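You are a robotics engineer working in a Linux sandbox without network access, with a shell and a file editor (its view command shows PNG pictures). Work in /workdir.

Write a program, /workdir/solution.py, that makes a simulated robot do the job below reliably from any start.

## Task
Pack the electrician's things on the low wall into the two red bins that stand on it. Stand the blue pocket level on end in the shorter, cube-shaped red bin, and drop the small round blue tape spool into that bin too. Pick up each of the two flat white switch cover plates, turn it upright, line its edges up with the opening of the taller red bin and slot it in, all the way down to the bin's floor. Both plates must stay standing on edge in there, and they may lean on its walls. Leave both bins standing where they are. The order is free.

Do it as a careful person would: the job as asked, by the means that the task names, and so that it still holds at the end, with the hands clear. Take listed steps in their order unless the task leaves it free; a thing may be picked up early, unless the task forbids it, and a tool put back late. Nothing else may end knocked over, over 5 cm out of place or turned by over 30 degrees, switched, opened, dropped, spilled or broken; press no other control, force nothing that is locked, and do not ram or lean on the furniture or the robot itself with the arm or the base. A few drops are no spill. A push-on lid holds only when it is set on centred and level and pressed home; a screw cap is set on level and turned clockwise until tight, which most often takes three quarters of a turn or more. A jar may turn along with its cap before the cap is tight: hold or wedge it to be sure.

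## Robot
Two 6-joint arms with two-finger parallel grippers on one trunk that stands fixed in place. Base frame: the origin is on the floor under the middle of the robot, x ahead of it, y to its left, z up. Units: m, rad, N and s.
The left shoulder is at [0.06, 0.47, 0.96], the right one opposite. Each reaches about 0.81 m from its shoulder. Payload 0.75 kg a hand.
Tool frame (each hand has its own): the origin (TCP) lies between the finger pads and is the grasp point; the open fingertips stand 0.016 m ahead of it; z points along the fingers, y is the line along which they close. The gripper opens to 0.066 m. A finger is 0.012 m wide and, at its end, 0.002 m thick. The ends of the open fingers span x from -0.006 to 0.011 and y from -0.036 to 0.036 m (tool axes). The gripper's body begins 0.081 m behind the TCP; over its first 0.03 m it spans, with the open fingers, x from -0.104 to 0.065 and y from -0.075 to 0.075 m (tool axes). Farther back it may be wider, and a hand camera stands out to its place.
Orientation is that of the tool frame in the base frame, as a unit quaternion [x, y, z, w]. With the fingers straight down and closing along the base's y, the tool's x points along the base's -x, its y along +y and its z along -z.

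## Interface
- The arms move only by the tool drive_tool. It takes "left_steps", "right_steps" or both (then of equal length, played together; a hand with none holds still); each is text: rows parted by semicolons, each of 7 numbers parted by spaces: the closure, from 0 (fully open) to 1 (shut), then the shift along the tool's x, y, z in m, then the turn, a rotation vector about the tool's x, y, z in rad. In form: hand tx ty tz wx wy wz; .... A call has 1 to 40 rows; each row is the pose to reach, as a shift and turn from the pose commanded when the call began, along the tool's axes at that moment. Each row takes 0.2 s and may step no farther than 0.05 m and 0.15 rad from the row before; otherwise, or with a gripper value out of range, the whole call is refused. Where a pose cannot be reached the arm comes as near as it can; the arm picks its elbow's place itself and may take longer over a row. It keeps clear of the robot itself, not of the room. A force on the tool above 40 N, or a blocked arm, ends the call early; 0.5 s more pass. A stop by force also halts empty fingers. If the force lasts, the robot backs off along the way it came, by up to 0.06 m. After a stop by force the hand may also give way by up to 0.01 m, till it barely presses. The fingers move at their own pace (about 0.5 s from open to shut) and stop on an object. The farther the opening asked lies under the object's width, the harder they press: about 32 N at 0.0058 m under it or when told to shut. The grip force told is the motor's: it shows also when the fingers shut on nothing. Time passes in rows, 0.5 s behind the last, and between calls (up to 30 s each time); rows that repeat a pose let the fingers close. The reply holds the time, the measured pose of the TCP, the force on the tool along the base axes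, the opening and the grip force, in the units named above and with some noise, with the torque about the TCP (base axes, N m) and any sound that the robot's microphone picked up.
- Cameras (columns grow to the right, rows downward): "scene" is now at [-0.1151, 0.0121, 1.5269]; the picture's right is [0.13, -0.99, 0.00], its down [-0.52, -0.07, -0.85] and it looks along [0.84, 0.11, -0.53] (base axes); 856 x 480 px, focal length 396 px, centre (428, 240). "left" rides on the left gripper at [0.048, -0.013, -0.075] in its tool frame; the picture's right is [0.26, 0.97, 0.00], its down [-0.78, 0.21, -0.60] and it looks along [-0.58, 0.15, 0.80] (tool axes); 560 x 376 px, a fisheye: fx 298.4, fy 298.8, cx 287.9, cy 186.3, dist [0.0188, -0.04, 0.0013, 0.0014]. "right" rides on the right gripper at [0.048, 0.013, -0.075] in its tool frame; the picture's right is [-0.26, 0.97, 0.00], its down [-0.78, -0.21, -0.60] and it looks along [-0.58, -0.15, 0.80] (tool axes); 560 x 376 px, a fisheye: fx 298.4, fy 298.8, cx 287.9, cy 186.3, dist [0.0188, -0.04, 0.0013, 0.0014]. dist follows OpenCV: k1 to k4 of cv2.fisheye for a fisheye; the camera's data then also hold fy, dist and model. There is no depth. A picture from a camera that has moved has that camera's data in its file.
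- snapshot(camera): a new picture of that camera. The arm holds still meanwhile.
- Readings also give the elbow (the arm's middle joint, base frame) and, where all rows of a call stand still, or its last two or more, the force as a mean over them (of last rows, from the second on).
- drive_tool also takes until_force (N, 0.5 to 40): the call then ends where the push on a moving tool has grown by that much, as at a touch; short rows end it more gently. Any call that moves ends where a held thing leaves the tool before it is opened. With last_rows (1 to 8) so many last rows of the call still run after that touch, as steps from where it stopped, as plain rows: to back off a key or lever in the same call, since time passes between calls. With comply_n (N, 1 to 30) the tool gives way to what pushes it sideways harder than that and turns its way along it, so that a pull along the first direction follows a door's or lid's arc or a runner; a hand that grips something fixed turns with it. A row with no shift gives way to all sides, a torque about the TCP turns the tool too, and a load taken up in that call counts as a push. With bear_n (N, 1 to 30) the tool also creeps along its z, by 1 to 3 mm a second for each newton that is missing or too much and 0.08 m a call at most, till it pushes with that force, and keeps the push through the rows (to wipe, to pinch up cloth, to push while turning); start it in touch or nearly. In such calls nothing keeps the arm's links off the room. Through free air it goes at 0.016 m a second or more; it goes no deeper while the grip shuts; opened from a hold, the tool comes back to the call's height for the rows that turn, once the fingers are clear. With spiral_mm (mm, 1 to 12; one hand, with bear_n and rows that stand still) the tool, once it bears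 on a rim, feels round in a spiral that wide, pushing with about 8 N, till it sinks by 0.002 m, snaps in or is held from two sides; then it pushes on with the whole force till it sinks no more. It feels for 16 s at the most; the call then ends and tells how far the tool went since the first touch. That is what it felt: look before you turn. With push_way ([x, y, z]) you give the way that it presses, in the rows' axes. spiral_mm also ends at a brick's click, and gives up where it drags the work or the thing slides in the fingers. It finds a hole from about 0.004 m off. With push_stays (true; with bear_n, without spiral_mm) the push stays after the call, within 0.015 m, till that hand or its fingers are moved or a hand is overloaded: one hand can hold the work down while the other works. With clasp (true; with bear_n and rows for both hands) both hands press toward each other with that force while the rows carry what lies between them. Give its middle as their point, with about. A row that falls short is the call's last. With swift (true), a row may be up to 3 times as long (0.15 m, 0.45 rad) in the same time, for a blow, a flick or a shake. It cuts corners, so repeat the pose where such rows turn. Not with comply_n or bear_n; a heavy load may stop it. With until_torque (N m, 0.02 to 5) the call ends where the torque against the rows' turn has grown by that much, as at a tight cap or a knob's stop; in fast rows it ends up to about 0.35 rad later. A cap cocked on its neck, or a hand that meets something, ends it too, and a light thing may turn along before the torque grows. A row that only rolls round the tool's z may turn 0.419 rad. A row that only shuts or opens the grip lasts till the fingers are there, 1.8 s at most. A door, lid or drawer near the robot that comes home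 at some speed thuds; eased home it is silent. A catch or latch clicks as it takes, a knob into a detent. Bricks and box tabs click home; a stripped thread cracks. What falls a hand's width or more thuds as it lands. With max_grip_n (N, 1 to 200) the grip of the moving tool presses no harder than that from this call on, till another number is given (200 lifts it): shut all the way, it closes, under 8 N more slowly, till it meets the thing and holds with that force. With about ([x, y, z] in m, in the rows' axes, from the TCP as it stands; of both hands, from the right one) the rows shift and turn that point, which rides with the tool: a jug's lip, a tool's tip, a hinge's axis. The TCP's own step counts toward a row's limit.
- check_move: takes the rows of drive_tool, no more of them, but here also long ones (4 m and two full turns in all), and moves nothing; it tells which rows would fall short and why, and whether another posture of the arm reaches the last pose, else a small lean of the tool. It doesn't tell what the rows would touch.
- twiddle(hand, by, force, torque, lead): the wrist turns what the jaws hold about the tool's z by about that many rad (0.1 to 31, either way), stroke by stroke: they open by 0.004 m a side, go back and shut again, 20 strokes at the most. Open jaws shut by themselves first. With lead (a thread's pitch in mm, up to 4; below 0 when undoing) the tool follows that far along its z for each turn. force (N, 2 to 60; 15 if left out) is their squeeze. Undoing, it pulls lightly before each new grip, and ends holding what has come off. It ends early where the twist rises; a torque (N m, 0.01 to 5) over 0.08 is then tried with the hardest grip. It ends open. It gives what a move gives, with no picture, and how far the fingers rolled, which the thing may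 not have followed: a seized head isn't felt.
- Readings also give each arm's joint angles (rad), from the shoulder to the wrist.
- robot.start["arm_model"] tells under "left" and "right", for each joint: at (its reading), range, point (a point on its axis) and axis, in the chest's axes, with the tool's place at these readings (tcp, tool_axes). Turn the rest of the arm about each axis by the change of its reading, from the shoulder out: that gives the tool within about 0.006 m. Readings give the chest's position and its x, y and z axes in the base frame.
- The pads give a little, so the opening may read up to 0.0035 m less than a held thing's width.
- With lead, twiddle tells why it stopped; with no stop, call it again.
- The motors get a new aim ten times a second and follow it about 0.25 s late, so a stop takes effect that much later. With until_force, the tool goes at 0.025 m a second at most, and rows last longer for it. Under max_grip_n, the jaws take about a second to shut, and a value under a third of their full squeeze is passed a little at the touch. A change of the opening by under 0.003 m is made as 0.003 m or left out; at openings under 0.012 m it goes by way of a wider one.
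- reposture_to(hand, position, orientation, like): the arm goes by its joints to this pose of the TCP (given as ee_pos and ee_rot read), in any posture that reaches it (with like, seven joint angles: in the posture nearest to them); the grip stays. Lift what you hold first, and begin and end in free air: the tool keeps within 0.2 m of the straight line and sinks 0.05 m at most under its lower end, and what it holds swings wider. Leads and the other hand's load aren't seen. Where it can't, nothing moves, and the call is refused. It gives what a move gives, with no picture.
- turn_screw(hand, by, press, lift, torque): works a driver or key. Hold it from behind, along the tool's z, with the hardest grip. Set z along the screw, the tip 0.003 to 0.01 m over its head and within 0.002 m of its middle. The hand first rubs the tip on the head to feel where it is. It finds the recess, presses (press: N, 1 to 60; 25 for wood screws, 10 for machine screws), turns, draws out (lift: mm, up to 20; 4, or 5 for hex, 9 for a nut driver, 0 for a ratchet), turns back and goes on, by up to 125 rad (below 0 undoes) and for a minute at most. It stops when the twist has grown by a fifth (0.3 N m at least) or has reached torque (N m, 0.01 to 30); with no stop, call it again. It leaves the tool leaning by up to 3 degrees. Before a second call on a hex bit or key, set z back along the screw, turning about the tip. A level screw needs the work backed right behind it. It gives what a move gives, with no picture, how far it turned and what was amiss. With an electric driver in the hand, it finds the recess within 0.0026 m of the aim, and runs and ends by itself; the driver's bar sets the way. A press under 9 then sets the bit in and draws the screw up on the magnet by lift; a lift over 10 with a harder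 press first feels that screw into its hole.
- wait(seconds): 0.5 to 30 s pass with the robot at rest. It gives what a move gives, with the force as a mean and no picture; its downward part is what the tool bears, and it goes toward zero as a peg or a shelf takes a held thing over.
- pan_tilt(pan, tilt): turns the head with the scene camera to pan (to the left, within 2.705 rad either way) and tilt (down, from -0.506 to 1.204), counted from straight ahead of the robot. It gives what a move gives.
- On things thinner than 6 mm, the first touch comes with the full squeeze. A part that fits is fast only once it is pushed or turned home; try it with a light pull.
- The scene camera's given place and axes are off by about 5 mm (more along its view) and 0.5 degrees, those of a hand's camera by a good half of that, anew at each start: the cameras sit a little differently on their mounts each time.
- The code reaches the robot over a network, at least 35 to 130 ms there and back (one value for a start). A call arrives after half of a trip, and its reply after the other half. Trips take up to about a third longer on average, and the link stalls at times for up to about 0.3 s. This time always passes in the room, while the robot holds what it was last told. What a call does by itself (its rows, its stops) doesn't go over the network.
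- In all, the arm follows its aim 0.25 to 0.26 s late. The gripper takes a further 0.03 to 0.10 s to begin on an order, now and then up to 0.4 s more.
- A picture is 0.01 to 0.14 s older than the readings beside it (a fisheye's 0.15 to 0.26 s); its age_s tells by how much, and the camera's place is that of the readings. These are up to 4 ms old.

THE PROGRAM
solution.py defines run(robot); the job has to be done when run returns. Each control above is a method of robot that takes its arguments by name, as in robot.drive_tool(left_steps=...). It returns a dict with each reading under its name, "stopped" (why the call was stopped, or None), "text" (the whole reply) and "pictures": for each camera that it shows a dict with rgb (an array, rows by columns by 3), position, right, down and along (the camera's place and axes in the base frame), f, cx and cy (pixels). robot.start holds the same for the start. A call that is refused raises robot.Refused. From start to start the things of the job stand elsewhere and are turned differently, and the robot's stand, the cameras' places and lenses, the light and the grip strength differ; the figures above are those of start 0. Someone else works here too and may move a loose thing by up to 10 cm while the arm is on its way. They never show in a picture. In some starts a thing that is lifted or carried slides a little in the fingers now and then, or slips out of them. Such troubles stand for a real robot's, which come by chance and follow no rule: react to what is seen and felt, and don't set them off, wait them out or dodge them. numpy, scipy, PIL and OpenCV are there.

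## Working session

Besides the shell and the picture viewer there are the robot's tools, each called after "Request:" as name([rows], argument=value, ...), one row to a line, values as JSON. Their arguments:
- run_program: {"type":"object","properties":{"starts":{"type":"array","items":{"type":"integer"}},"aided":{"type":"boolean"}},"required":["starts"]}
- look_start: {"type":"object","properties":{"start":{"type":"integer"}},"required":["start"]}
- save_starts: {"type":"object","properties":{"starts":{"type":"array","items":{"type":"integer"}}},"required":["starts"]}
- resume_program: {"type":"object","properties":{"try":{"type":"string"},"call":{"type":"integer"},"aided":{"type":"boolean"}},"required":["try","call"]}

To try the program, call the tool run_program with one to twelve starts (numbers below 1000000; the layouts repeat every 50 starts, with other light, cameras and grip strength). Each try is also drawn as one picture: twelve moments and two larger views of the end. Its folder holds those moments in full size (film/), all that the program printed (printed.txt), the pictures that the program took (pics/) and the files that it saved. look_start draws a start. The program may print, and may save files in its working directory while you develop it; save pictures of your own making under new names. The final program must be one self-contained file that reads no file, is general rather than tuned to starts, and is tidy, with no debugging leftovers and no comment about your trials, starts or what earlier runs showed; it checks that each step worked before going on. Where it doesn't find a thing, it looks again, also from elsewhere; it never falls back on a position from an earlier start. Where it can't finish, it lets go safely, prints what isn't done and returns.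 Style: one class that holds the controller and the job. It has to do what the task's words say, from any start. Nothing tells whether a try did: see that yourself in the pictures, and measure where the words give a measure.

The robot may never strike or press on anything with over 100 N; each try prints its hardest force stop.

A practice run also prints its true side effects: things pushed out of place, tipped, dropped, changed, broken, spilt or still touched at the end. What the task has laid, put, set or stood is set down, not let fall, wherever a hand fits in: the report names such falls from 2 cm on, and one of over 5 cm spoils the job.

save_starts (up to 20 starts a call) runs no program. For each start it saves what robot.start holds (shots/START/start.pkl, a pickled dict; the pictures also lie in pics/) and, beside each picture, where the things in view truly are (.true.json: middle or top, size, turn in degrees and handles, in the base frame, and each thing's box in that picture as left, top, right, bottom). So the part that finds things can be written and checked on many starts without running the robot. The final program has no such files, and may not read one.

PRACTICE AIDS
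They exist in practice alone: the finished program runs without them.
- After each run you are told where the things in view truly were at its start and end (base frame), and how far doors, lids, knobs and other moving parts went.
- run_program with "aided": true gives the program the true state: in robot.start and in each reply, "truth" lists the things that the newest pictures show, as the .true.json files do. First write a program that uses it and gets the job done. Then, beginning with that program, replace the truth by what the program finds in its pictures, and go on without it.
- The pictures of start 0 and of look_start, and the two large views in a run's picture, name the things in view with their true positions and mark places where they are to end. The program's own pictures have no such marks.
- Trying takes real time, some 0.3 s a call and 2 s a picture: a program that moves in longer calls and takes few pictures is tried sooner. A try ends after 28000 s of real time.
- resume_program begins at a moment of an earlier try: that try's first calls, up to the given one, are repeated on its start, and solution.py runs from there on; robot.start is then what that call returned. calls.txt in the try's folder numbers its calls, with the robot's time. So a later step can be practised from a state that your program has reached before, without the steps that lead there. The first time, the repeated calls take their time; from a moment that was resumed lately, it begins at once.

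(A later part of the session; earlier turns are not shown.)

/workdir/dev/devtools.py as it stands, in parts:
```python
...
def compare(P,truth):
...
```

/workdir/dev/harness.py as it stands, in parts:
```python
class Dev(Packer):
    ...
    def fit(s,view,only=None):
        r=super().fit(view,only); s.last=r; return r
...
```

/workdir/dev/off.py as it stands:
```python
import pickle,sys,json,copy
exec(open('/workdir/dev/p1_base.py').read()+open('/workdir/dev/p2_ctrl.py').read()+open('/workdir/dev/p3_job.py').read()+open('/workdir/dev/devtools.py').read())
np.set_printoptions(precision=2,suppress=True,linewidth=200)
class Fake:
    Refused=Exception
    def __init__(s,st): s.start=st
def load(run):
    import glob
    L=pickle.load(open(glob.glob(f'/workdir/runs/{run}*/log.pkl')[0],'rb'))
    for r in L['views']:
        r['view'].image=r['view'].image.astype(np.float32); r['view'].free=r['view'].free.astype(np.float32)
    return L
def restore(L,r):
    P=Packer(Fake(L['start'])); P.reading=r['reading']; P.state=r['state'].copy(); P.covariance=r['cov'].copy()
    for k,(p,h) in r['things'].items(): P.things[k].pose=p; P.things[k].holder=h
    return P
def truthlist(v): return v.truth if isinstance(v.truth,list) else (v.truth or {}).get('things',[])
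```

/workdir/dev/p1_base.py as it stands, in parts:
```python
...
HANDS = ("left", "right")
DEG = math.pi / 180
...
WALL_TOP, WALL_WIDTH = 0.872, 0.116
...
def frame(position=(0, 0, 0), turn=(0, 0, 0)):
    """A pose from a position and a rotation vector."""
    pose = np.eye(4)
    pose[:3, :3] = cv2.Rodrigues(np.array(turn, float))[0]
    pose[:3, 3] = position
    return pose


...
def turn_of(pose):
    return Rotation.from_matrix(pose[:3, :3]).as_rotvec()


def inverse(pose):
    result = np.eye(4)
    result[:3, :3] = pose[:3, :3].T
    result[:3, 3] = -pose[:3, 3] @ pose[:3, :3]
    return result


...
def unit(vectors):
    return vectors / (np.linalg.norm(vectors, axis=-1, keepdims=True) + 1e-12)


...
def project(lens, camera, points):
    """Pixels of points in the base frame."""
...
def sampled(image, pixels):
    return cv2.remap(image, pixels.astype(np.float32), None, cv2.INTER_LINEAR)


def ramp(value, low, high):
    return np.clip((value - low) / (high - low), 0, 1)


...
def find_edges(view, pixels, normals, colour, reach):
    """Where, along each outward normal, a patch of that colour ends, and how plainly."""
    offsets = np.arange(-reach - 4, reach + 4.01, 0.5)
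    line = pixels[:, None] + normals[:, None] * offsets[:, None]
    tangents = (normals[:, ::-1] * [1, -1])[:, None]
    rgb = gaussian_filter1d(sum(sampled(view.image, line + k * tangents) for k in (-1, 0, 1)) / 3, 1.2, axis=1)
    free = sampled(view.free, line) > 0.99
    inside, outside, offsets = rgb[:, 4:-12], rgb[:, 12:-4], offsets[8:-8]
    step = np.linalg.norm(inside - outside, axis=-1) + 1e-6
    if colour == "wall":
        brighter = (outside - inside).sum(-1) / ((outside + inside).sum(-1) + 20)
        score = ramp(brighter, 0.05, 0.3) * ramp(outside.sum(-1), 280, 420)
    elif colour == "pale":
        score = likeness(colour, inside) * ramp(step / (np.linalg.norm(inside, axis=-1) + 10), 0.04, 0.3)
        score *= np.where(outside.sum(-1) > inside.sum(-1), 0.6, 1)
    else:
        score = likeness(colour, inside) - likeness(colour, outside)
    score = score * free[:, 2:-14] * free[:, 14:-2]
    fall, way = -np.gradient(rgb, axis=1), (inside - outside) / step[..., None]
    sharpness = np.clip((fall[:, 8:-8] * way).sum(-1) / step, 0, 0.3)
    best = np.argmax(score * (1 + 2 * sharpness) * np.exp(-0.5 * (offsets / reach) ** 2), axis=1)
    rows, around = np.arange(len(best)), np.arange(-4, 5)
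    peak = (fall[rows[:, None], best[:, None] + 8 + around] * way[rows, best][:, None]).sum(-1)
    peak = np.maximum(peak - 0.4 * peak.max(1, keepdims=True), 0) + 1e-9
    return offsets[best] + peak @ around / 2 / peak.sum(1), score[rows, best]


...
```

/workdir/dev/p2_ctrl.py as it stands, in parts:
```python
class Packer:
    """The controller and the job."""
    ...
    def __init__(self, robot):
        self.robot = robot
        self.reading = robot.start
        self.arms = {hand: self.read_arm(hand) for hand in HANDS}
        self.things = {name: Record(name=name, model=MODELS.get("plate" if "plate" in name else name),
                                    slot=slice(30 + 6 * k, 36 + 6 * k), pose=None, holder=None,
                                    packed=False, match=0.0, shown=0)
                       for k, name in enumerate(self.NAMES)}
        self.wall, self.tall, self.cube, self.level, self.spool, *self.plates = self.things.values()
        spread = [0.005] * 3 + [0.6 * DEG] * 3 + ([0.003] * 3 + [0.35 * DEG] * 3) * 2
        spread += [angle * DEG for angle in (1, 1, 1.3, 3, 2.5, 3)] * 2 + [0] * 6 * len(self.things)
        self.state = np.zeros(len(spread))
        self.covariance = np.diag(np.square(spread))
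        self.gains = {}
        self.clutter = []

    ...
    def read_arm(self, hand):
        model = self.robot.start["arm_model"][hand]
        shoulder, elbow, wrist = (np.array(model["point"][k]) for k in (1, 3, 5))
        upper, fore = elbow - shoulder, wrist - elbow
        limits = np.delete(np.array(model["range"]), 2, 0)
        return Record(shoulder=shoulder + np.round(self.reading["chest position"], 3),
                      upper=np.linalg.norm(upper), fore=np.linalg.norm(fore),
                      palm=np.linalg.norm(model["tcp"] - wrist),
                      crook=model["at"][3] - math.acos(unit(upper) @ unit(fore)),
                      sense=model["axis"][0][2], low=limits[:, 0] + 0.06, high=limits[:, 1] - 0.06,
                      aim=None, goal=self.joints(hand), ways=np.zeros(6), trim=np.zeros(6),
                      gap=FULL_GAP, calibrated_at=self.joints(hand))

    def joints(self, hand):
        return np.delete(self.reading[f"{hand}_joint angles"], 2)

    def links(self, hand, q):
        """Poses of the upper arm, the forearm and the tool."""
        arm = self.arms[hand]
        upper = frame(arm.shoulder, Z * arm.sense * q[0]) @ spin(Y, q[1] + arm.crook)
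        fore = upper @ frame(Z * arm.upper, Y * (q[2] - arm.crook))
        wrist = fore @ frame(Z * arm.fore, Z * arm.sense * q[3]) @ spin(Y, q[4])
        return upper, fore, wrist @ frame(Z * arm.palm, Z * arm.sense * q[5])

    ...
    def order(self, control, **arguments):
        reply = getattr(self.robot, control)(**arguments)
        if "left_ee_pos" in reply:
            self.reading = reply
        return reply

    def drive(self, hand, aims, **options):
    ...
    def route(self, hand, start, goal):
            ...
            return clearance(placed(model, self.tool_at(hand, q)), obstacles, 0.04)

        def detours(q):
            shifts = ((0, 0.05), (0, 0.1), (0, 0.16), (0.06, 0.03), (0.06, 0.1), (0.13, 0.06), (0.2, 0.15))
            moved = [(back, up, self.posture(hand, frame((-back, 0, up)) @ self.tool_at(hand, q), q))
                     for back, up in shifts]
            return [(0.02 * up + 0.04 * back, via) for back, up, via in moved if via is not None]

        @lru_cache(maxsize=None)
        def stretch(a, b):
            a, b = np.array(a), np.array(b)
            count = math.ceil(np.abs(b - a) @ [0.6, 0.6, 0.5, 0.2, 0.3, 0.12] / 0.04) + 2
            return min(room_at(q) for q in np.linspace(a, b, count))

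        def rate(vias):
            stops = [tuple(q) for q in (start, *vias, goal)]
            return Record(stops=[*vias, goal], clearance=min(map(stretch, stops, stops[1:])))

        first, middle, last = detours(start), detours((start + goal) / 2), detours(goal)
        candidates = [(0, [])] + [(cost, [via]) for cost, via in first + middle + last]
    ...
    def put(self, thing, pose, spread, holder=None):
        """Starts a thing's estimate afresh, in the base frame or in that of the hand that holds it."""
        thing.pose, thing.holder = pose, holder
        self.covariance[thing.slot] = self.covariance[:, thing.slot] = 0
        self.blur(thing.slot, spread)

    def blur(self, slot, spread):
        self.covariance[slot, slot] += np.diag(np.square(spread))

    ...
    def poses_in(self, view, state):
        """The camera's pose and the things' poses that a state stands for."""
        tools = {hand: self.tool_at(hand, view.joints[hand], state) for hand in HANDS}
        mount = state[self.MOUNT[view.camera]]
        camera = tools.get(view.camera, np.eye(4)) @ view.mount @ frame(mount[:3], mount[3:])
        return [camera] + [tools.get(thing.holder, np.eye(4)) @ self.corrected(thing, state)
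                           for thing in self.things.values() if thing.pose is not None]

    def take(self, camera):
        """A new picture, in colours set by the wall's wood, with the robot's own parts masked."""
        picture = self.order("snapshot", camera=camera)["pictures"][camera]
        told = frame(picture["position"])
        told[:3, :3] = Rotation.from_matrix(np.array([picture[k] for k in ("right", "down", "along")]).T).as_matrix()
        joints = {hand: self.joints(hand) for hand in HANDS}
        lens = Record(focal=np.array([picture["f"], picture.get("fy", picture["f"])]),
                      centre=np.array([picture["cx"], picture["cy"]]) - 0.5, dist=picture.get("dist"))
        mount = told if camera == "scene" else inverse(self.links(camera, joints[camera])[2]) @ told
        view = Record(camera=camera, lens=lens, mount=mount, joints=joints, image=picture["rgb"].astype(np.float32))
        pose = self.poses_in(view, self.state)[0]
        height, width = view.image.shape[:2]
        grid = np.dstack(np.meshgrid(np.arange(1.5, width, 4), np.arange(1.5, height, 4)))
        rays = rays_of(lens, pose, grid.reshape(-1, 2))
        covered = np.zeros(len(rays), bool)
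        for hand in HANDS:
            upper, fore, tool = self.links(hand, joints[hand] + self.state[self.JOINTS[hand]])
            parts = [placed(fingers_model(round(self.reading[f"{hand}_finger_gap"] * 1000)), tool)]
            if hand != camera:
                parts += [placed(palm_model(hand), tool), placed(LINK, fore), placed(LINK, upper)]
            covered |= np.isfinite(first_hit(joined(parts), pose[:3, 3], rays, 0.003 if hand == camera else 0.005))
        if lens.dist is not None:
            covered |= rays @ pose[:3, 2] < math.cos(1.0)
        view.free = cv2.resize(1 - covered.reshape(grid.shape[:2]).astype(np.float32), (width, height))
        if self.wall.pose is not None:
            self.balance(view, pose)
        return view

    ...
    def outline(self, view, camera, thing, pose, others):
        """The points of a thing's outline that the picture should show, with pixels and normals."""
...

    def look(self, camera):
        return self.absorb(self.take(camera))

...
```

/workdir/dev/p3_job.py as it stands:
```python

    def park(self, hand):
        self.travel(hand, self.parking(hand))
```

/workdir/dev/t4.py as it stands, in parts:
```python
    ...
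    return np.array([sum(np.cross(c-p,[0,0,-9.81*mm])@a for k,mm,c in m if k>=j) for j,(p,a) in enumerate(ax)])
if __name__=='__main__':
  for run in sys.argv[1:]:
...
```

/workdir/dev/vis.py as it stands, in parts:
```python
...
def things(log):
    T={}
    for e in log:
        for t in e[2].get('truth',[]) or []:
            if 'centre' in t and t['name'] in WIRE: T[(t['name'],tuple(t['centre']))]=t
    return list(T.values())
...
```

```bash
cd /workdir/dev; cat > t8.py <<'E'
exec(open('off.py').read())
def truecams(run,verbose=True):
  L=load(run); known={}; out=[]
  for r in L['views']:
    v=r['view']
    if r['things']['wall'][0] is None: continue
    P=restore(L,r)
    for n,d,y,k,t in compare(P,truthlist(v)): known[n]=k
    for n,t in P.things.items():
        if n in known and not t.holder: P.put(t,frame((*known[n]['centre'][:2],WALL_TOP+t.model.size[2]/2),Z*known[n]['yaw']*DEG),[.0003,.0003,0,0,0,.3*DEG])
        elif n!='wall': t.pose=None
    P.put(P.wall,frame((.512,0,WALL_TOP)),[.0005,0,0,0,0,0])
    for it in range(3):
        P.covariance[:30]=0;P.covariance[:,:30]=0
        P.blur(P.MOUNT[v.camera],[.008]*3+[2*DEG]*3); res=P.fit(v); P.state[:30]=res.state[:30]
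    cam=P.poses_in(v,P.state)[0]; nom=P.poses_in(v,0*P.state)[0]
    if v.camera=='scene': continue
    h=v.camera; q=v.joints[h]; E=cam@inverse(nom)
    def tw(E): return np.r_[(E@nom)[:3,3]-nom[:3,3],turn_of(E)]
    J=np.array([tw(P.links(h,q+1e-5*e)[2]@inverse(P.links(h,q)[2]))*1e5 for e in np.eye(6)]).T
    dq=np.linalg.solve(J,tw(E))
    if verbose: print('%2d'%r['n'],'d',tw(E)[:3]*1e3,'rot',tw(E)[3:]/DEG,'dq',dq/DEG,'q',q,'m %.2f'%np.mean([q.match for n,q in res.report.items() if q.shown>20]))
    out.append((r['n'],h,q,tw(E),dq,J))
  return out
if __name__=='__main__':
  for a in sys.argv[1:]: truecams(a)
E
python3 t8.py 008_start0 008_start3
```

```text
 2 d [ 0.78 -5.57  0.47] rot [-0.37  0.26  0.38] dq [-0.68 -0.19  0.16  0.18  0.37 -1.11] q [ 0.5   0.17  1.22 -0.06  1.41  0.16] m 0.90
 3 d [ 1.39 -2.41 -0.16] rot [-0.31  0.07  0.6 ] dq [-0.32  0.14 -0.17  0.09  0.19 -0.97] q [ 0.51  0.17  1.22 -0.06  1.4   0.16] m 0.90
 4 d [-0.54  0.31 -0.15] rot [-0.34  0.03  1.1 ] dq [ 0.17  0.08 -0.09  0.05  0.15 -0.99] q [ 0.51  0.17  1.22 -0.06  1.4   0.16] m 0.90
 5 d [ 3.62 -6.12  0.03] rot [-0.33  0.1   0.02] dq [-0.92  0.17 -0.26  0.1   0.27 -1.01] q [ 0.5   0.17  1.22 -0.06  1.4   0.16] m 0.90
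 6 d [ 3.2  -1.26 -3.13] rot [-0.63  0.52  0.62] dq [-0.28  0.77 -0.46  0.03  0.4  -0.97] q [ 0.51  0.18  1.22 -0.06  1.4   0.16] m 0.91
 7 d [-0.18 -3.27  3.54] rot [-0.18 -0.26  0.57] dq [-0.3  -0.27 -0.32  0.04  0.41 -0.94] q [ 0.51  0.17  1.22 -0.06  1.4   0.16] m 0.90
 8 d [ 0.99 -2.57 -2.81] rot [-0.52  0.37  0.62] dq [-0.3   0.13  0.35  0.05  0.04 -0.96] q [ 0.51  0.17  1.22 -0.06  1.4   0.16] m 0.91
 9 d [ 1.32 -2.42  0.75] rot [-0.25 -0.14  0.6 ] dq [-0.3   0.06 -0.24  0.04  0.13 -0.96] q [ 0.51  0.18  1.22 -0.06  1.4   0.16] m 0.90
10 d [ 0.84 -1.65 -0.11] rot [0.04 0.2  0.66] dq [-0.31  0.09 -0.1   0.46  0.12 -0.95] q [ 0.51  0.18  1.22 -0.05  1.4   0.16] m 0.91
11 d [ 2.07 -3.3   0.04] rot [-0.81 -0.22  0.51] dq [-0.28  0.18 -0.29 -0.51  0.27 -0.95] q [ 0.51  0.18  1.22 -0.06  1.4   0.16] m 0.90
12 d [ 0.58 -2.8   0.31] rot [-0.63  0.63  0.54] dq [-0.3   0.29 -0.46  0.06  0.99 -0.94] q [ 0.51  0.18  1.22 -0.05  1.41  0.16] m 0.88
13 d [ 1.77 -2.25 -0.11] rot [-0.21 -0.17  0.6 ] dq [-0.31  0.1  -0.13  0.06 -0.07 -0.96] q [ 0.51  0.18  1.22 -0.05  1.4   0.16] m 0.90
14 d [ 1.83 -2.37  0.02] rot [-0.32  0.08  0.01] dq [-0.34  0.21 -0.31 -0.11  0.3  -0.41] q [ 0.51  0.18  1.22 -0.05  1.41  0.15] m 0.89
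15 d [ 1.64 -2.5   0.  ] rot [-0.37  0.09  0.82] dq [-0.32  0.22 -0.31  0.11  0.29 -1.21] q [ 0.51  0.18  1.22 -0.05  1.41  0.15] m 0.89
16 d [-2.11  0.89 -0.5 ] rot [-0.29 -1.    1.03] dq [ 0.43 -0.75  1.09 -0.59 -1.2  -0.67] q [0.31 0.37 1.06 0.   1.71 0.31] m 0.95
17 d [-0.2  -1.1  -1.24] rot [-0.43 -0.15  0.54] dq [ 0.05 -0.11  0.36 -0.46 -0.27 -0.56] q [0.31 0.37 1.06 0.   1.71 0.31] m 0.94
18 d [-1.17  2.11 -1.23] rot [-0.43 -0.13  1.01] dq [ 0.5  -0.03  0.24 -0.45 -0.2  -0.57] q [0.31 0.37 1.06 0.01 1.72 0.31] m 0.95
19 d [ 0.57 -3.94 -1.26] rot [-0.41 -0.22  0.16] dq [-0.35 -0.22  0.53 -0.46 -0.4  -0.58] q [0.3  0.37 1.05 0.   1.71 0.31] m 0.94
20 d [ 1.91 -0.58 -5.39] rot [-0.59  0.38  0.54] dq [ 0.03  0.56  0.2  -0.45 -0.22 -0.57] q [0.31 0.38 1.05 0.   1.72 0.31] m 0.95
21 d [-1.07 -1.83  2.67] rot [-0.27 -0.39  0.58] dq [-0.02 -0.36 -0.03 -0.38  0.1  -0.66] q [0.31 0.36 1.05 0.   1.71 0.31] m 0.95
22 d [-0.89 -1.23 -3.07] rot [-0.54  0.21  0.54] dq [ 0.06 -0.15  0.84 -0.46 -0.32 -0.54] q [0.31 0.38 1.05 0.   1.72 0.31] m 0.94
23 d [ 0.72 -1.13  0.91] rot [-0.25 -0.47  0.57] dq [-0.01 -0.   -0.26 -0.38 -0.11 -0.63] q [0.31 0.38 1.05 0.   1.71 0.31] m 0.94
24 d [-0.35  0.65 -1.  ] rot [0.12 0.06 0.65] dq [ 0.11  0.01  0.19  0.13 -0.18 -0.52] q [ 0.31  0.38  1.06 -0.    1.71  0.31] m 0.95
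25 d [ 0.79 -2.1  -1.03] rot [-0.89 -0.2   0.5 ] dq [ 0.01  0.11 -0.04 -0.92  0.01 -0.61] q [0.31 0.38 1.06 0.   1.71 0.31] m 0.94
26 d [-0.45 -1.69 -0.55] rot [-0.46  0.28  0.57] dq [-0.03  0.03  0.09 -0.37  0.29 -0.65] q [0.31 0.38 1.06 0.   1.72 0.31] m 0.94
27 d [ 0.08 -1.5  -0.82] rot [-0.34 -0.18  0.57] dq [-0.03 -0.08  0.24 -0.38 -0.23 -0.65] q [0.31 0.38 1.06 0.   1.71 0.31] m 0.94
28 d [-0.38 -0.62 -1.14] rot [-0.43 -0.19  0.27] dq [ 0.09 -0.16  0.42 -0.48 -0.31 -0.24] q [0.31 0.38 1.07 0.   1.71 0.31] m 0.95
29 d [-0.42 -1.32 -1.09] rot [-0.43 -0.15  1.07] dq [ 0.08 -0.11  0.34 -0.47 -0.24 -1.05] q [0.31 0.38 1.07 0.   1.71 0.31] m 0.94
 2 d [-1.38 -2.27 -4.24] rot [ 3.04 -0.71 -0.71] dq [-0.96 -1.77  3.35  2.27 -3.65  0.38] q [ 0.5   0.17  1.23 -0.06  1.4   0.15] m 0.92
 3 d [-0.86  1.77 -4.99] rot [ 3.16 -0.93 -0.52] dq [-0.49 -1.39  2.97  2.16 -3.89  0.67] q [ 0.5   0.17  1.22 -0.06  1.4   0.16] m 0.92
 4 d [-2.57  4.07 -4.84] rot [ 3.16 -0.9  -0.05] dq [-0.08 -1.44  3.01  2.18 -3.87  0.62] q [ 0.51  0.17  1.22 -0.06  1.4   0.16] m 0.93
 5 d [ 0.44 -1.68 -5.22] rot [ 3.14 -0.96 -0.96] dq [-0.99 -1.56  3.26  2.15 -4.03  0.62] q [ 0.5   0.17  1.22 -0.06  1.4   0.16] m 0.92
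 6 d [ 1.15  2.84 -8.87] rot [ 2.86 -0.4  -0.52] dq [-0.49 -0.75  2.85  2.16 -3.8   0.66] q [ 0.5   0.17  1.22 -0.06  1.4   0.16] m 0.94
 7 d [-1.92  1.01 -1.94] rot [ 3.35 -1.23 -0.51] dq [-0.52 -1.76  2.89  2.19 -3.81  0.66] q [ 0.51  0.17  1.21 -0.06  1.4   0.16] m 0.93
 8 d [-2.16  0.97 -9.46] rot [ 2.8  -0.25 -0.53] dq [-0.49 -1.5   3.99  2.17 -4.03  0.68] q [ 0.51  0.17  1.22 -0.06  1.4   0.16] m 0.93
 9 d [-0.3   1.93 -2.03] rot [ 3.37 -1.3  -0.52] dq [-0.51 -1.38  2.4   2.17 -3.75  0.65] q [ 0.51  0.17  1.22 -0.06  1.4   0.16] m 0.93
10 d [-1.64  2.8  -4.87] rot [ 3.58 -0.75 -0.47] dq [-0.45 -1.45  3.05  2.6  -3.97  0.72] q [ 0.51  0.18  1.22 -0.05  1.4   0.16] m 0.93
11 d [-0.07  0.82 -4.96] rot [ 2.79 -1.11 -0.6 ] dq [-0.52 -1.33  2.87  1.75 -3.84  0.64] q [ 0.51  0.18  1.22 -0.06  1.4   0.16] m 0.94
12 d [-2.05  0.89 -4.83] rot [ 2.83 -0.33 -0.56] dq [-0.51 -1.36  2.91  2.18 -3.18  0.61] q [ 0.51  0.18  1.22 -0.05  1.41  0.16] m 0.93
13 d [ 0.31  2.57 -4.81] rot [ 3.5  -1.48 -0.53] dq [-0.48 -1.41  2.96  2.18 -4.52  0.7 ] q [ 0.51  0.18  1.22 -0.05  1.4   0.16] m 0.93
14 d [-0.55  2.08 -4.97] rot [ 3.31 -0.97 -0.83] dq [-0.51 -1.37  2.95  2.18 -3.99  0.95] q [ 0.51  0.18  1.22 -0.05  1.41  0.16] m 0.94
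15 d [-0.84  1.57 -5.05] rot [ 3.13 -0.97 -0.31] dq [-0.5  -1.41  3.01  2.2  -3.95  0.4 ] q [ 0.51  0.18  1.22 -0.05  1.41  0.15] m 0.93
16 d [-4.23  2.36 -5.54] rot [ 3.05 -2.68  0.16] dq [-0.1  -2.74  5.    2.1  -5.74  0.03] q [ 0.31  0.37  1.07 -0.    1.71  0.31] m 0.95
17 d [-1.99  0.23 -6.83] rot [ 2.73 -1.6  -0.81] dq [-0.54 -1.98  4.23  2.13 -4.61  0.57] q [ 0.31  0.37  1.06 -0.    1.71  0.31] m 0.95
18 d [-3.85  3.28 -6.57] rot [ 2.87 -1.63 -0.18] dq [-0.09 -2.16  4.47  2.26 -4.74  0.39] q [0.31 0.37 1.06 0.   1.71 0.31] m 0.96
19 d [-0.65 -3.1  -6.79] rot [ 2.67 -1.62 -1.32] dq [-1.02 -1.98  4.25  2.08 -4.61  0.58] q [0.3  0.37 1.06 0.   1.71 0.31] m 0.95
20 d [  0.39   0.8  -11.79] rot [ 2.5  -0.81 -0.81] dq [-0.57 -1.15  4.03  2.16 -4.41  0.52] q [0.31 0.37 1.06 0.   1.71 0.31] m 0.94
21 d [-3.83 -0.74 -2.45] rot [ 2.99 -2.18 -0.77] dq [-0.61 -2.68  4.41  2.2  -4.71  0.48] q [0.31 0.36 1.06 0.   1.72 0.32] m 0.95
22 d [-2.6  -0.78 -8.96] rot [ 2.56 -1.17 -0.83] dq [-0.62 -2.03  4.79  2.1  -4.66  0.47] q [0.31 0.37 1.06 0.   1.72 0.32] m 0.95
23 d [-0.94  0.91 -4.48] rot [ 2.82 -2.07 -0.83] dq [-0.49 -1.86  3.54  2.08 -4.51  0.62] q [0.31 0.37 1.06 0.   1.71 0.32] m 0.95
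24 d [-2.62  0.57 -6.3 ] rot [ 3.43 -1.44 -0.72] dq [-0.66 -2.12  4.42  2.86 -4.72  0.43] q [0.31 0.37 1.06 0.01 1.72 0.31] m 0.95
25 d [-1.44 -2.02 -7.23] rot [ 2.1  -1.8  -0.88] dq [-0.66 -2.03  4.34  1.47 -4.66  0.45] q [ 0.31  0.37  1.06 -0.01  1.72  0.31] m 0.95
26 d [-3.69 -1.01 -6.25] rot [ 2.75 -1.16 -0.76] dq [-0.66 -2.24  4.61  2.28 -4.32  0.4 ] q [0.31 0.37 1.06 0.   1.71 0.31] m 0.96
27 d [-1.24  0.14 -7.11] rot [ 3.01 -2.21 -0.82] dq [-0.6  -2.17  4.5   2.21 -5.36  0.5 ] q [0.31 0.37 1.06 0.   1.71 0.31] m 0.96
28 d [-1.94 -0.3  -7.13] rot [ 2.8  -1.75 -1.17] dq [-0.64 -2.14  4.52  2.15 -4.91  0.79] q [0.31 0.38 1.06 0.01 1.72 0.31] m 0.96
29 d [-2.25 -0.86 -6.43] rot [ 3.01 -1.6  -0.26] dq [-0.68 -2.09  4.34  2.39 -4.69 -0.11] q [0.31 0.38 1.06 0.   1.72 0.31] m 0.95
```

```bash
cd /workdir/dev; cat > t9.py <<'E'
exec(open('off.py').read())
ims=[]
for s in (0,5):
  st=pickle.load(open(f'../shots/{s}/start.pkl','rb'))
  im=st['pictures']['right']['rgb'].astype(np.float32)
  for (x,y) in ((195,150),(385,105)):
    c=im[y-25:y+85,x-70:x+70]; c=(255*(c/255)**.6).astype(np.uint8)
    ims.append(cv2.resize(c,None,fx=5,fy=5,interpolation=cv2.INTER_CUBIC))
cv2.imwrite('/tmp/a.png',np.vstack([np.hstack(ims[:2]),np.hstack(ims[2:])])[...,::-1])
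for s in range(8):
  st=pickle.load(open(f'../shots/{s}/start.pkl','rb')); P=Packer(Fake(st)); p=st['pictures']['right']
  told=frame(p['position']); told[:3,:3]=np.array([p[k] for k in('right','down','along')]).T
  M=inverse(P.links('right',P.joints('right'))[2])@told
  print(s,M[:3,3]*1e3,M[:3,2]*100,p['f'],p['cx'],p['cy'],st['right_finger_gap'],st['right_ee_pos'],st['left_ee_pos'])
E
python3 t9.py
```

```text
0 [ 48.03  13.25 -75.09] [-57.69 -15.51  80.21] 298.4 287.9 186.3 0.066 [0.2701, -0.1059, 1.153] [0.2497, 0.6601, 1.1474]
1 [ 48.65  13.03 -75.8 ] [-57.92 -15.32  80.07] 298.4 287.9 186.3 0.0659 [0.2715, -0.1027, 1.1532] [0.2634, 0.1219, 1.1531]
2 [ 49.24  12.38 -75.28] [-57.77 -15.32  80.18] 298.4 287.9 186.3 0.0659 [0.2804, -0.0747, 1.1529] [0.3058, 0.1799, 1.1535]
3 [ 49.2   12.35 -75.14] [-57.82 -15.3   80.14] 298.4 287.9 186.3 0.0661 [0.27, -0.1063, 1.153] [0.304, 0.1824, 1.1539]
4 [ 48.49  11.95 -75.08] [-57.7  -15.13  80.26] 298.4 287.9 186.3 0.066 [0.2667, -0.1146, 1.154] [0.2803, 0.0752, 1.1525]
5 [ 48.61  13.36 -74.61] [-57.73 -15.41  80.18] 298.4 287.9 186.3 0.0661 [0.2728, -0.0977, 1.1529] [0.2428, 0.6681, 1.1449]
6 [ 47.73  12.41 -74.82] [-57.76 -15.35  80.18] 298.4 287.9 186.3 0.066 [0.3007, -0.4705, 1.1583] [0.2403, 0.6699, 1.1436]
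7 [ 48.52  13.02 -74.58] [-57.81 -15.41  80.13] 298.4 287.9 186.3 0.0659 [0.2591, -0.1309, 1.1537] [0.2616, 0.127, 1.1536]
```

View /tmp/a.png

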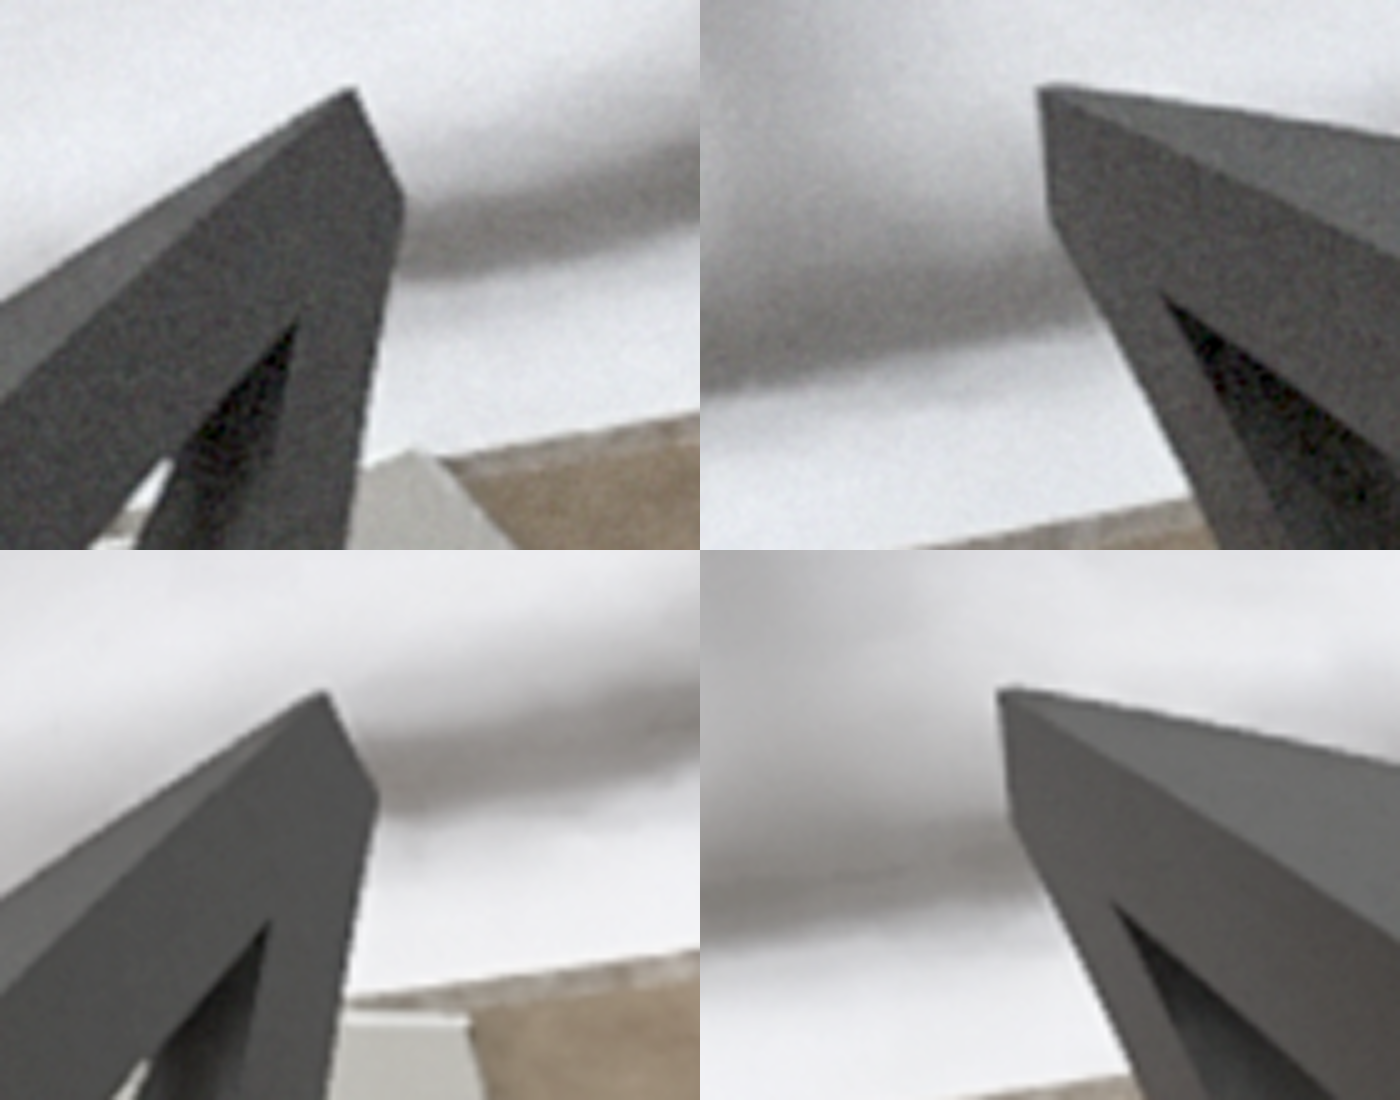

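```bash
cd /workdir/dev; cat > t10.py <<'E'
exec(open('off.py').read())
from scipy.optimize import least_squares
from scipy.sparse import lil_matrix
def dark_edges(im,pix,nor,reach):
    off=np.arange(-reach-4,reach+4.01,.5); line=pix[:,None]+nor[:,None]*off[:,None]
    g=gaussian_filter1d(np.log(sampled(im,line).sum(-1)+30),1.2,axis=1)
    lin=gaussian_filter1d(sampled(im,line).sum(-1),1.2,axis=1)
    sc=(g[:,12:-4]-g[:,4:-12]); b=np.argmax(sc*np.exp(-.5*(off[8:-8]/reach)**2),1)
    r=np.arange(len(b)); ar=np.arange(-4,5); pk=np.gradient(lin,axis=1)[r[:,None],b[:,None]+8+ar]
    pk=np.maximum(pk-.4*pk.max(1,keepdims=True),0)+1e-9
    return off[8:-8][b]+pk@ar/2/pk.sum(1),sc[r,b]
def segs(p,side):
    a=np.array([[p[0],p[1],-8],[p[2],p[3],16],[p[4],p[5],16],[p[6],p[7],16],[p[8],p[9],-8]])*1e-3
    a[:,1]=side*(a[:,1]+.033)
    return [(a[0],a[1]),(a[2],a[3]),(a[3],a[4])]
def pts(p):
    P=[];W=[]
    for side in(-1,1):
        for a,b in segs(p,side):
            for t in np.linspace(.12,.88,10): P.append(a+(b-a)*t); W.append(side*(b-a))
    return np.array(P),unit(np.array(W))
V=[]
for s in range(30):
  st=pickle.load(open(f'../shots/{s}/start.pkl','rb'))
  for h in HANDS:
    p=st['pictures'][h]; told=frame(p['position']); told[:3,:3]=np.array([p[k] for k in('right','down','along')]).T
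    T=frame(st[h+'_ee_pos']); T[:3,:3]=Rotation.from_quat(st[h+'_ee_rot']).as_matrix()
    V.append(Record(im=p['rgb'].astype(np.float32),M=inverse(T)@told,lens=Record(focal=np.array([p['f'],p['fy']]),centre=np.array([p['cx'],p['cy']])-.5,dist=p['dist']),e=np.zeros(6),h=h,s=s))
print({(round(v.lens.focal[0],1),) for v in V})
p=np.array([14,12,9,2,9,0,-3,0,-12,1.5]); sd=np.array([.003]*3+[.35*DEG]*3)
def geo(v,p,e):
    P,W=pts(p); C=v.M@frame(e[:3],e[3:]); u=project(v.lens,C,P); n=unit(project(v.lens,C,P+W*1e-4)-u)[:,::-1]*[1,-1]
    return u,n
for reach in (25,20,12,8,5,3,3):
    for v in V:
        u,n=geo(v,p,v.e); n=-n if (n[10:20,0]*np.sign(u[40:50,0].mean()-u[10:20,0].mean())).mean()<0 else n
        m,sc=dark_edges(v.im,u,n,reach); v.f=u+n*m[:,None]; v.n=n; v.ok=sc>.25
    def res(x):
        out=[]
        for k,v in enumerate(V):
            e=x[10+6*k:16+6*k]*sd; P,_=pts(x[:10]); u=project(v.lens,v.M@frame(e[:3],e[3:]),P)
            r=((u-v.f)*v.n).sum(1)*v.ok/max(1,reach/4); out+=[np.sign(r)*np.sqrt(np.log1p(r*r)),e/sd]
        return np.concatenate(out)
    S=lil_matrix((66*len(V),10+6*len(V)));S[:,:10]=1
    for k in range(len(V)): S[66*k:66*k+66,10+6*k:16+6*k]=1
    x=least_squares(res,np.r_[p,np.concatenate([v.e/sd for v in V])],jac_sparsity=S,max_nfev=15).x
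    p=x[:10]
    for k,v in enumerate(V): v.e=x[10+6*k:16+6*k]*sd
    r=res(x).reshape(len(V),66)[:,:60]
    print(reach,p,'rms',np.sqrt((r**2).mean()),np.mean([v.ok.mean() for v in V]))
E=np.array([v.e for v in V])*[1e3,1e3,1e3,57,57,57]
for h in (0,1): print(E[h::2].mean(0),E[h::2].std(0),np.abs(E[h::2]).max(0))
print(np.sqrt((r**2).mean(1)))
E
python3 t10.py
```

```text
{(np.float64(298.4),)}
25 [ 12.6   13.11   6.93   4.94  27.82   0.31  -2.22   0.26 -10.69   2.66] rms 0.23962074474761244 0.9702777777777777
20 [  12.69   12.58    7.25    3.7  -118.08    4.73   -1.18   -0.31   -9.65    2.08] rms 0.28516291857117854 0.7755555555555556
12 [ 31.17 -46.92  28.04 -58.97 -32.85   1.35 -13.77   3.29  -3.13  -4.42] rms 0.33647921597699276 0.11027777777777775
8 [ 32.38 -45.38  27.61 -60.95 -57.58   3.83 -20.96   2.37  -2.7   -3.41] rms 0.46839181209572955 0.3538888888888889
5 [  33.02  -47.16   28.03  -68.86 -137.49    8.37  -21.32    2.63   -2.74   -3.97] rms 0.41720375761738193 0.4308333333333333
3 [  33.96  -64.79   29.68 -102.01 -137.56    8.52  -21.69    1.58   -3.39   -4.74] rms 0.3425969325694761 0.38972222222222225
3 [  35.32  -83.35   29.84 -111.21 -159.13   10.15  -21.39    1.76   -2.72   -4.46] rms 0.3097302092121908 0.2777777777777778
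[ 1.06  0.2   0.08 -0.02  0.07 -0.01] [2.17 1.48 2.   0.14 0.13 0.28] [4.49 4.11 5.31 0.41 0.35 0.8 ]
[-1.16  0.3   0.22 -0.   -0.1   0.11] [2.36 1.85 2.54 0.2  0.25 0.49] [6.01 4.2  6.34 0.48 1.16 2.13]
[0.51 0.15 0.18 0.42 0.21 0.13 0.14 0.06 0.08 0.39 0.28 0.34 0.28 0.64 0.08 0.09 0.45 0.4  0.23 0.4  0.27 0.32 0.22 0.38 0.06 0.22 0.09 0.31 0.86 0.09 0.   0.09 0.15 0.   0.16 0.   0.03 0.32 0.12
 0.52 0.24 0.53 0.22 0.12 0.6  0.51 0.25 0.02 0.34 0.28 0.38 0.03 0.43 0.17 0.2  0.3  0.25 0.29 0.25 0.22]
```

```bash
cd /workdir/dev; python3 - <<'E'
s=open('t10.py').read()
s=s.replace("p=np.array([14,12,9,2,9,0,-3,0,-12,1.5])","p=np.array([13,12.6,8,2.5,8,0,-2,0,-10,2]);p0=p.copy()")
s=s.replace("return np.concatenate(out)","return np.concatenate(out+[(x[:10]-p0)/.5,[(x[2]-x[4])*50]])")
s=s.replace("lil_matrix((66*len(V),","lil_matrix((66*len(V)+11,").replace("res(x).reshape","res(x)[:-11].reshape")
open('t10.py','w').write(s)
E
python3 t10.py
```

```text
{(np.float64(298.4),)}
25 [12.92 12.65  7.87  2.51  7.87  0.05 -1.95  0.16 -9.95  2.32] rms 0.23174064036867986 0.9786111111111111
20 [12.89 12.61  7.85  2.49  7.85  0.11 -1.83  0.05 -9.96  2.28] rms 0.24694952763508807 0.9991666666666668
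12 [ 12.88  12.68   7.85   2.57   7.85   0.1   -1.76   0.03 -10.02   2.26] rms 0.22440439272797977 0.9963888888888889
8 [ 12.91  12.66   7.87   2.6    7.87   0.1   -1.74   0.02 -10.11   2.31] rms 0.2243599642963597 0.9955555555555555
5 [ 12.91  12.63   7.89   2.58   7.89   0.1   -1.72   0.01 -10.18   2.34] rms 0.24166636802435632 0.9930555555555556
3 [ 12.91  12.62   7.91   2.54   7.91   0.11  -1.73   0.01 -10.19   2.35] rms 0.2121515019732459 0.9866666666666667
3 [ 12.91  12.62   7.9    2.54   7.9    0.11  -1.73   0.01 -10.19   2.35] rms 0.21395747704004645 0.9869444444444445
[ 0.27 -0.48  0.2   0.03  0.02 -0.03] [1.54 1.9  3.51 0.06 0.05 0.16] [3.65 3.9  6.92 0.18 0.12 0.38]
[ 0.15 -0.11  0.22 -0.    0.01  0.09] [1.53 1.65 3.31 0.06 0.06 0.2 ] [3.46 3.32 7.28 0.14 0.12 0.4 ]
[0.39 0.12 0.16 0.13 0.25 0.14 0.35 0.12 0.13 0.17 0.51 0.12 0.49 0.39 0.11 0.12 0.36 0.48 0.38 0.11 0.11 0.13 0.2  0.11 0.46 0.12 0.21 0.18 0.13 0.14 0.17 0.15 0.19 0.15 0.12 0.12 0.14 0.11 0.16
 0.11 0.13 0.12 0.13 0.13 0.11 0.12 0.12 0.11 0.13 0.13 0.14 0.17 0.26 0.18 0.13 0.13 0.11 0.19 0.16 0.19]
```

```bash
cd /workdir/dev; python3 - <<'E'
s=open('p1_base.py').read()
s=s.replace('''

@lru_cache(maxsize=None)
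def fingers_model''','''# The corners between which the hand's camera sees a finger's outline.
FINGER_OUTLINE = np.array([[0.0129, 0.0126, -0.008], [0.0079, 0.0025, 0.016], [0.0079, 0.0001, 0.016],
                           [-0.0017, 0.0, 0.016], [-0.0102, 0.0023, -0.008]])


@lru_cache(maxsize=None)
def fingers_model''',1)
s=s.replace('''    if colour == "wall":
        brighter = (outside - inside).sum(-1) / ((outside + inside).sum(-1) + 20)
        score = ramp(brighter, 0.05, 0.3) * ramp(outside.sum(-1), 280, 420)
''','''    brighter = (outside - inside).sum(-1) / ((outside + inside).sum(-1) + 20)
    if colour == "wall":
        score = ramp(brighter, 0.05, 0.3) * ramp(outside.sum(-1), 280, 420)
    elif colour == "dark":
        score = ramp(brighter, 0.03, 0.45)
''')
s=s.replace("np.where(outside.sum(-1) > inside.sum(-1), 0.6, 1)","np.where(brighter > 0, 0.6, 1)")
open('p1_base.py','w').write(s)
s=open('p2_ctrl.py').read()
s=s.replace("([0.003] * 3 + [0.35 * DEG] * 3) * 2","([0.002, 0.002, 0.004] + [0.35 * DEG] * 3) * 2")
s=s.replace('''        self.reading = robot.start
        self.arms = {hand: self.read_arm(hand) for hand in HANDS}
''','''        self.reading = robot.start
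        self.arms = {hand: self.read_arm(hand) for hand in HANDS}
        self.angles = {hand: self.read_joints(hand) for hand in HANDS}
''')
s=s.replace('''        limits = np.delete(np.array(model["range"]), 2, 0)
''','''        limits, q = np.delete(np.array(model["range"]), 2, 0), np.delete(self.reading[f"{hand}_joint angles"], 2)
''')
s=s.replace("aim=None, goal=self.joints(hand),","aim=None, goal=q,").replace("calibrated_at=self.joints(hand))","calibrated_at=q)")
s=s.replace('''    def joints(self, hand):
        return np.delete(self.reading[f"{hand}_joint angles"], 2)
''','''    def read_joints(self, hand):
        """The joint readings, refined by the finer reading of the tool's position."""
        q = np.delete(self.reading[f"{hand}_joint angles"], 2)
        here = self.links(hand, q)[2][:3, 3]
        slope = np.array([self.links(hand, q + 1e-5 * way)[2][:3, 3] - here for way in np.eye(6)]).T * 1e5
        return q + np.linalg.pinv(slope, rcond=0.1) @ (self.reading[f"{hand}_ee_pos"] - here)

    def joints(self, hand):
        return self.angles[hand]
''')
s=s.replace('''            self.reading = reply
''','''            self.reading = reply
            self.angles = {hand: self.read_joints(hand) for hand in HANDS}
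''')
s=s.replace('''        picture = self.order("snapshot", camera=camera)["pictures"][camera]
''','''        self.order("wait", seconds=0.5)
        picture = self.order("snapshot", camera=camera)["pictures"][camera]
''')
s=s.replace('''    def look(self, camera):
''','''    def sight_fingers(self, hand):
        """Finds how a hand's camera sits on its mount, from where it shows the open fingers."""
        view, slot = self.take(hand), self.MOUNT[hand]
        view.free[:] = 1
        points, ways = [], []
        for side, k in itertools.product((-1, 1), (0, 2, 3)):
            a, b = (FINGER_OUTLINE[k:k + 2] + Y * self.reading[f"{hand}_finger_gap"] / 2) * [1, side, 1]
            points += list(np.linspace(a, b, 12)[1:-1])
            ways += [side * unit(b - a)] * 10
        points, ways = np.array(points), np.array(ways)

        def pixels_at(error, shift=0.0):
            return project(view.lens, view.mount @ frame(error[:3], error[3:]), points + shift * ways)

        error, prior = np.zeros(6), np.linalg.inv(self.covariance[slot, slot])
        for reach in (25, 20, 12, 8, 5, 3):
            pixels = pixels_at(error)
            normals = unit(pixels_at(error, 1e-4) - pixels)[:, ::-1] * [1, -1]
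            miss, plain = find_edges(view, pixels, normals, "dark", reach)
            slope = np.array([np.sum((pixels_at(error + 1e-6 * way) - pixels) * normals, 1) for way in np.eye(6)]).T * 1e6
            miss += slope @ error
            for scale in (reach, reach / 3, reach / 5):
                trust = 0.2 * (plain > 0.2) / scale ** 2 / (1 + ((miss - slope @ error) / scale) ** 2) ** 2
                information = prior + slope.T @ (slope * trust[:, None])
                error = np.linalg.solve(information, slope.T @ (trust * miss))
        if np.mean((plain > 0.2) & (np.abs(miss - slope @ error) < 1)) > 0.7:
            self.state[slot], self.covariance[slot, slot] = error, np.linalg.inv(information)

    def look(self, camera):
''')
open('p2_ctrl.py','w').write(s)
E
cat > t11.py <<'E'
exec(open('off.py').read())
class F2(Fake):
    def wait(s,seconds): return s.start
    def snapshot(s,camera): return {'pictures':{camera:s.start['pictures'][camera]}}
for s in range(0,30,3):
    st=pickle.load(open(f'../shots/{s}/start.pkl','rb')); P=Packer(F2(st))
    for h in HANDS:
        P.sight_fingers(h); sl=P.MOUNT[h]
        print(s,h,P.state[sl]*[1e3,1e3,1e3,57,57,57],np.sqrt(np.diag(P.covariance)[sl])*[1e3,1e3,1e3,57,57,57],(P.links(h,P.joints(h))[2][:3,3]-st[h+'_ee_pos'])*1e3,(P.joints(h)-P.arms[h].goal)*1e3)
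E
python3 t11.py
```

```text
0 left [0. 0. 0. 0. 0. 0.] [2.   2.   4.   0.35 0.35 0.35] [-0. -0.  0.] [-0.02 -0.13  0.74 -0.01  0.55  0.  ]
0 right [0. 0. 0. 0. 0. 0.] [2.   2.   4.   0.35 0.35 0.35] [ 0. -0.  0.] [ 0.36 -0.35  0.83  0.16  1.07  0.  ]
3 left [0. 0. 0. 0. 0. 0.] [2.   2.   4.   0.35 0.35 0.35] [-0. -0.  0.] [ 0.19  0.32 -0.42  0.09 -0.55  0.  ]
3 right [0. 0. 0. 0. 0. 0.] [2.   2.   4.   0.35 0.35 0.35] [-0. -0. -0.] [ 0.14 -0.46 -0.1   0.06  0.2   0.  ]
6 left [0. 0. 0. 0. 0. 0.] [2.   2.   4.   0.35 0.35 0.35] [-0. -0. -0.] [ 0.34  1.01  0.52  0.25 -0.35  0.  ]
6 right [0. 0. 0. 0. 0. 0.] [2.   2.   4.   0.35 0.35 0.35] [-0. -0. -0.] [-0.31  0.18  0.02 -0.25 -0.12  0.  ]
9 left [0. 0. 0. 0. 0. 0.] [2.   2.   4.   0.35 0.35 0.35] [ 0. -0.  0.] [ 0.85  0.62 -1.29  0.6  -1.21  0.  ]
9 right [0. 0. 0. 0. 0. 0.] [2.   2.   4.   0.35 0.35 0.35] [-0. -0. -0.] [-0.93 -0.97  0.02 -0.39  0.66  0.  ]
12 left [0. 0. 0. 0. 0. 0.] [2.   2.   4.   0.35 0.35 0.35] [-0. -0. -0.] [ 0.34  0.58  0.01  0.24 -0.39  0.  ]
12 right [0. 0. 0. 0. 0. 0.] [2.   2.   4.   0.35 0.35 0.35] [-0. -0.  0.] [-0.66  0.22  0.25 -0.26  0.14  0.  ]
15 left [0. 0. 0. 0. 0. 0.] [2.   2.   4.   0.35 0.35 0.35] [-0.  0.  0.] [-0.16 -0.04 -0.76 -0.07 -0.82  0.  ]
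15 right [0. 0. 0. 0. 0. 0.] [2.   2.   4.   0.35 0.35 0.35] [ 0. -0.  0.] [-1.01  0.13 -1.07 -0.42 -1.21  0.  ]
18 left [0. 0. 0. 0. 0. 0.] [2.   2.   4.   0.35 0.35 0.35] [-0.  0.  0.] [-0.38 -0.1  -0.26 -0.18 -0.16  0.  ]
18 right [0. 0. 0. 0. 0. 0.] [2.   2.   4.   0.35 0.35 0.35] [-0. -0.  0.] [-0.63 -0.03 -0.02 -0.28 -0.    0.  ]
21 left [0. 0. 0. 0. 0. 0.] [2.   2.   4.   0.35 0.35 0.35] [ 0.  0. -0.] [-0.62  0.56 -0.43 -0.31 -0.71  0.  ]
21 right [0. 0. 0. 0. 0. 0.] [2.   2.   4.   0.35 0.35 0.35] [-0. -0. -0.] [-0.51  1.57  0.1  -0.19 -1.03  0.  ]
24 left [0. 0. 0. 0. 0. 0.] [2.   2.   4.   0.35 0.35 0.35] [-0.  0.  0.] [-0.49  0.46 -0.91 -0.35 -0.87  0.  ]
24 right [0. 0. 0. 0. 0. 0.] [2.   2.   4.   0.35 0.35 0.35] [-0. -0.  0.] [-0.49  0.5   0.51 -0.19  0.28  0.  ]
27 left [0. 0. 0. 0. 0. 0.] [2.   2.   4.   0.35 0.35 0.35] [-0. -0.  0.] [ 1.    0.56 -0.59  0.53 -0.8   0.  ]
27 right [0. 0. 0. 0. 0. 0.] [2.   2.   4.   0.35 0.35 0.35] [-0.  0. -0.] [ 0.71  0.51 -0.16  0.56 -0.45  0.  ]
```

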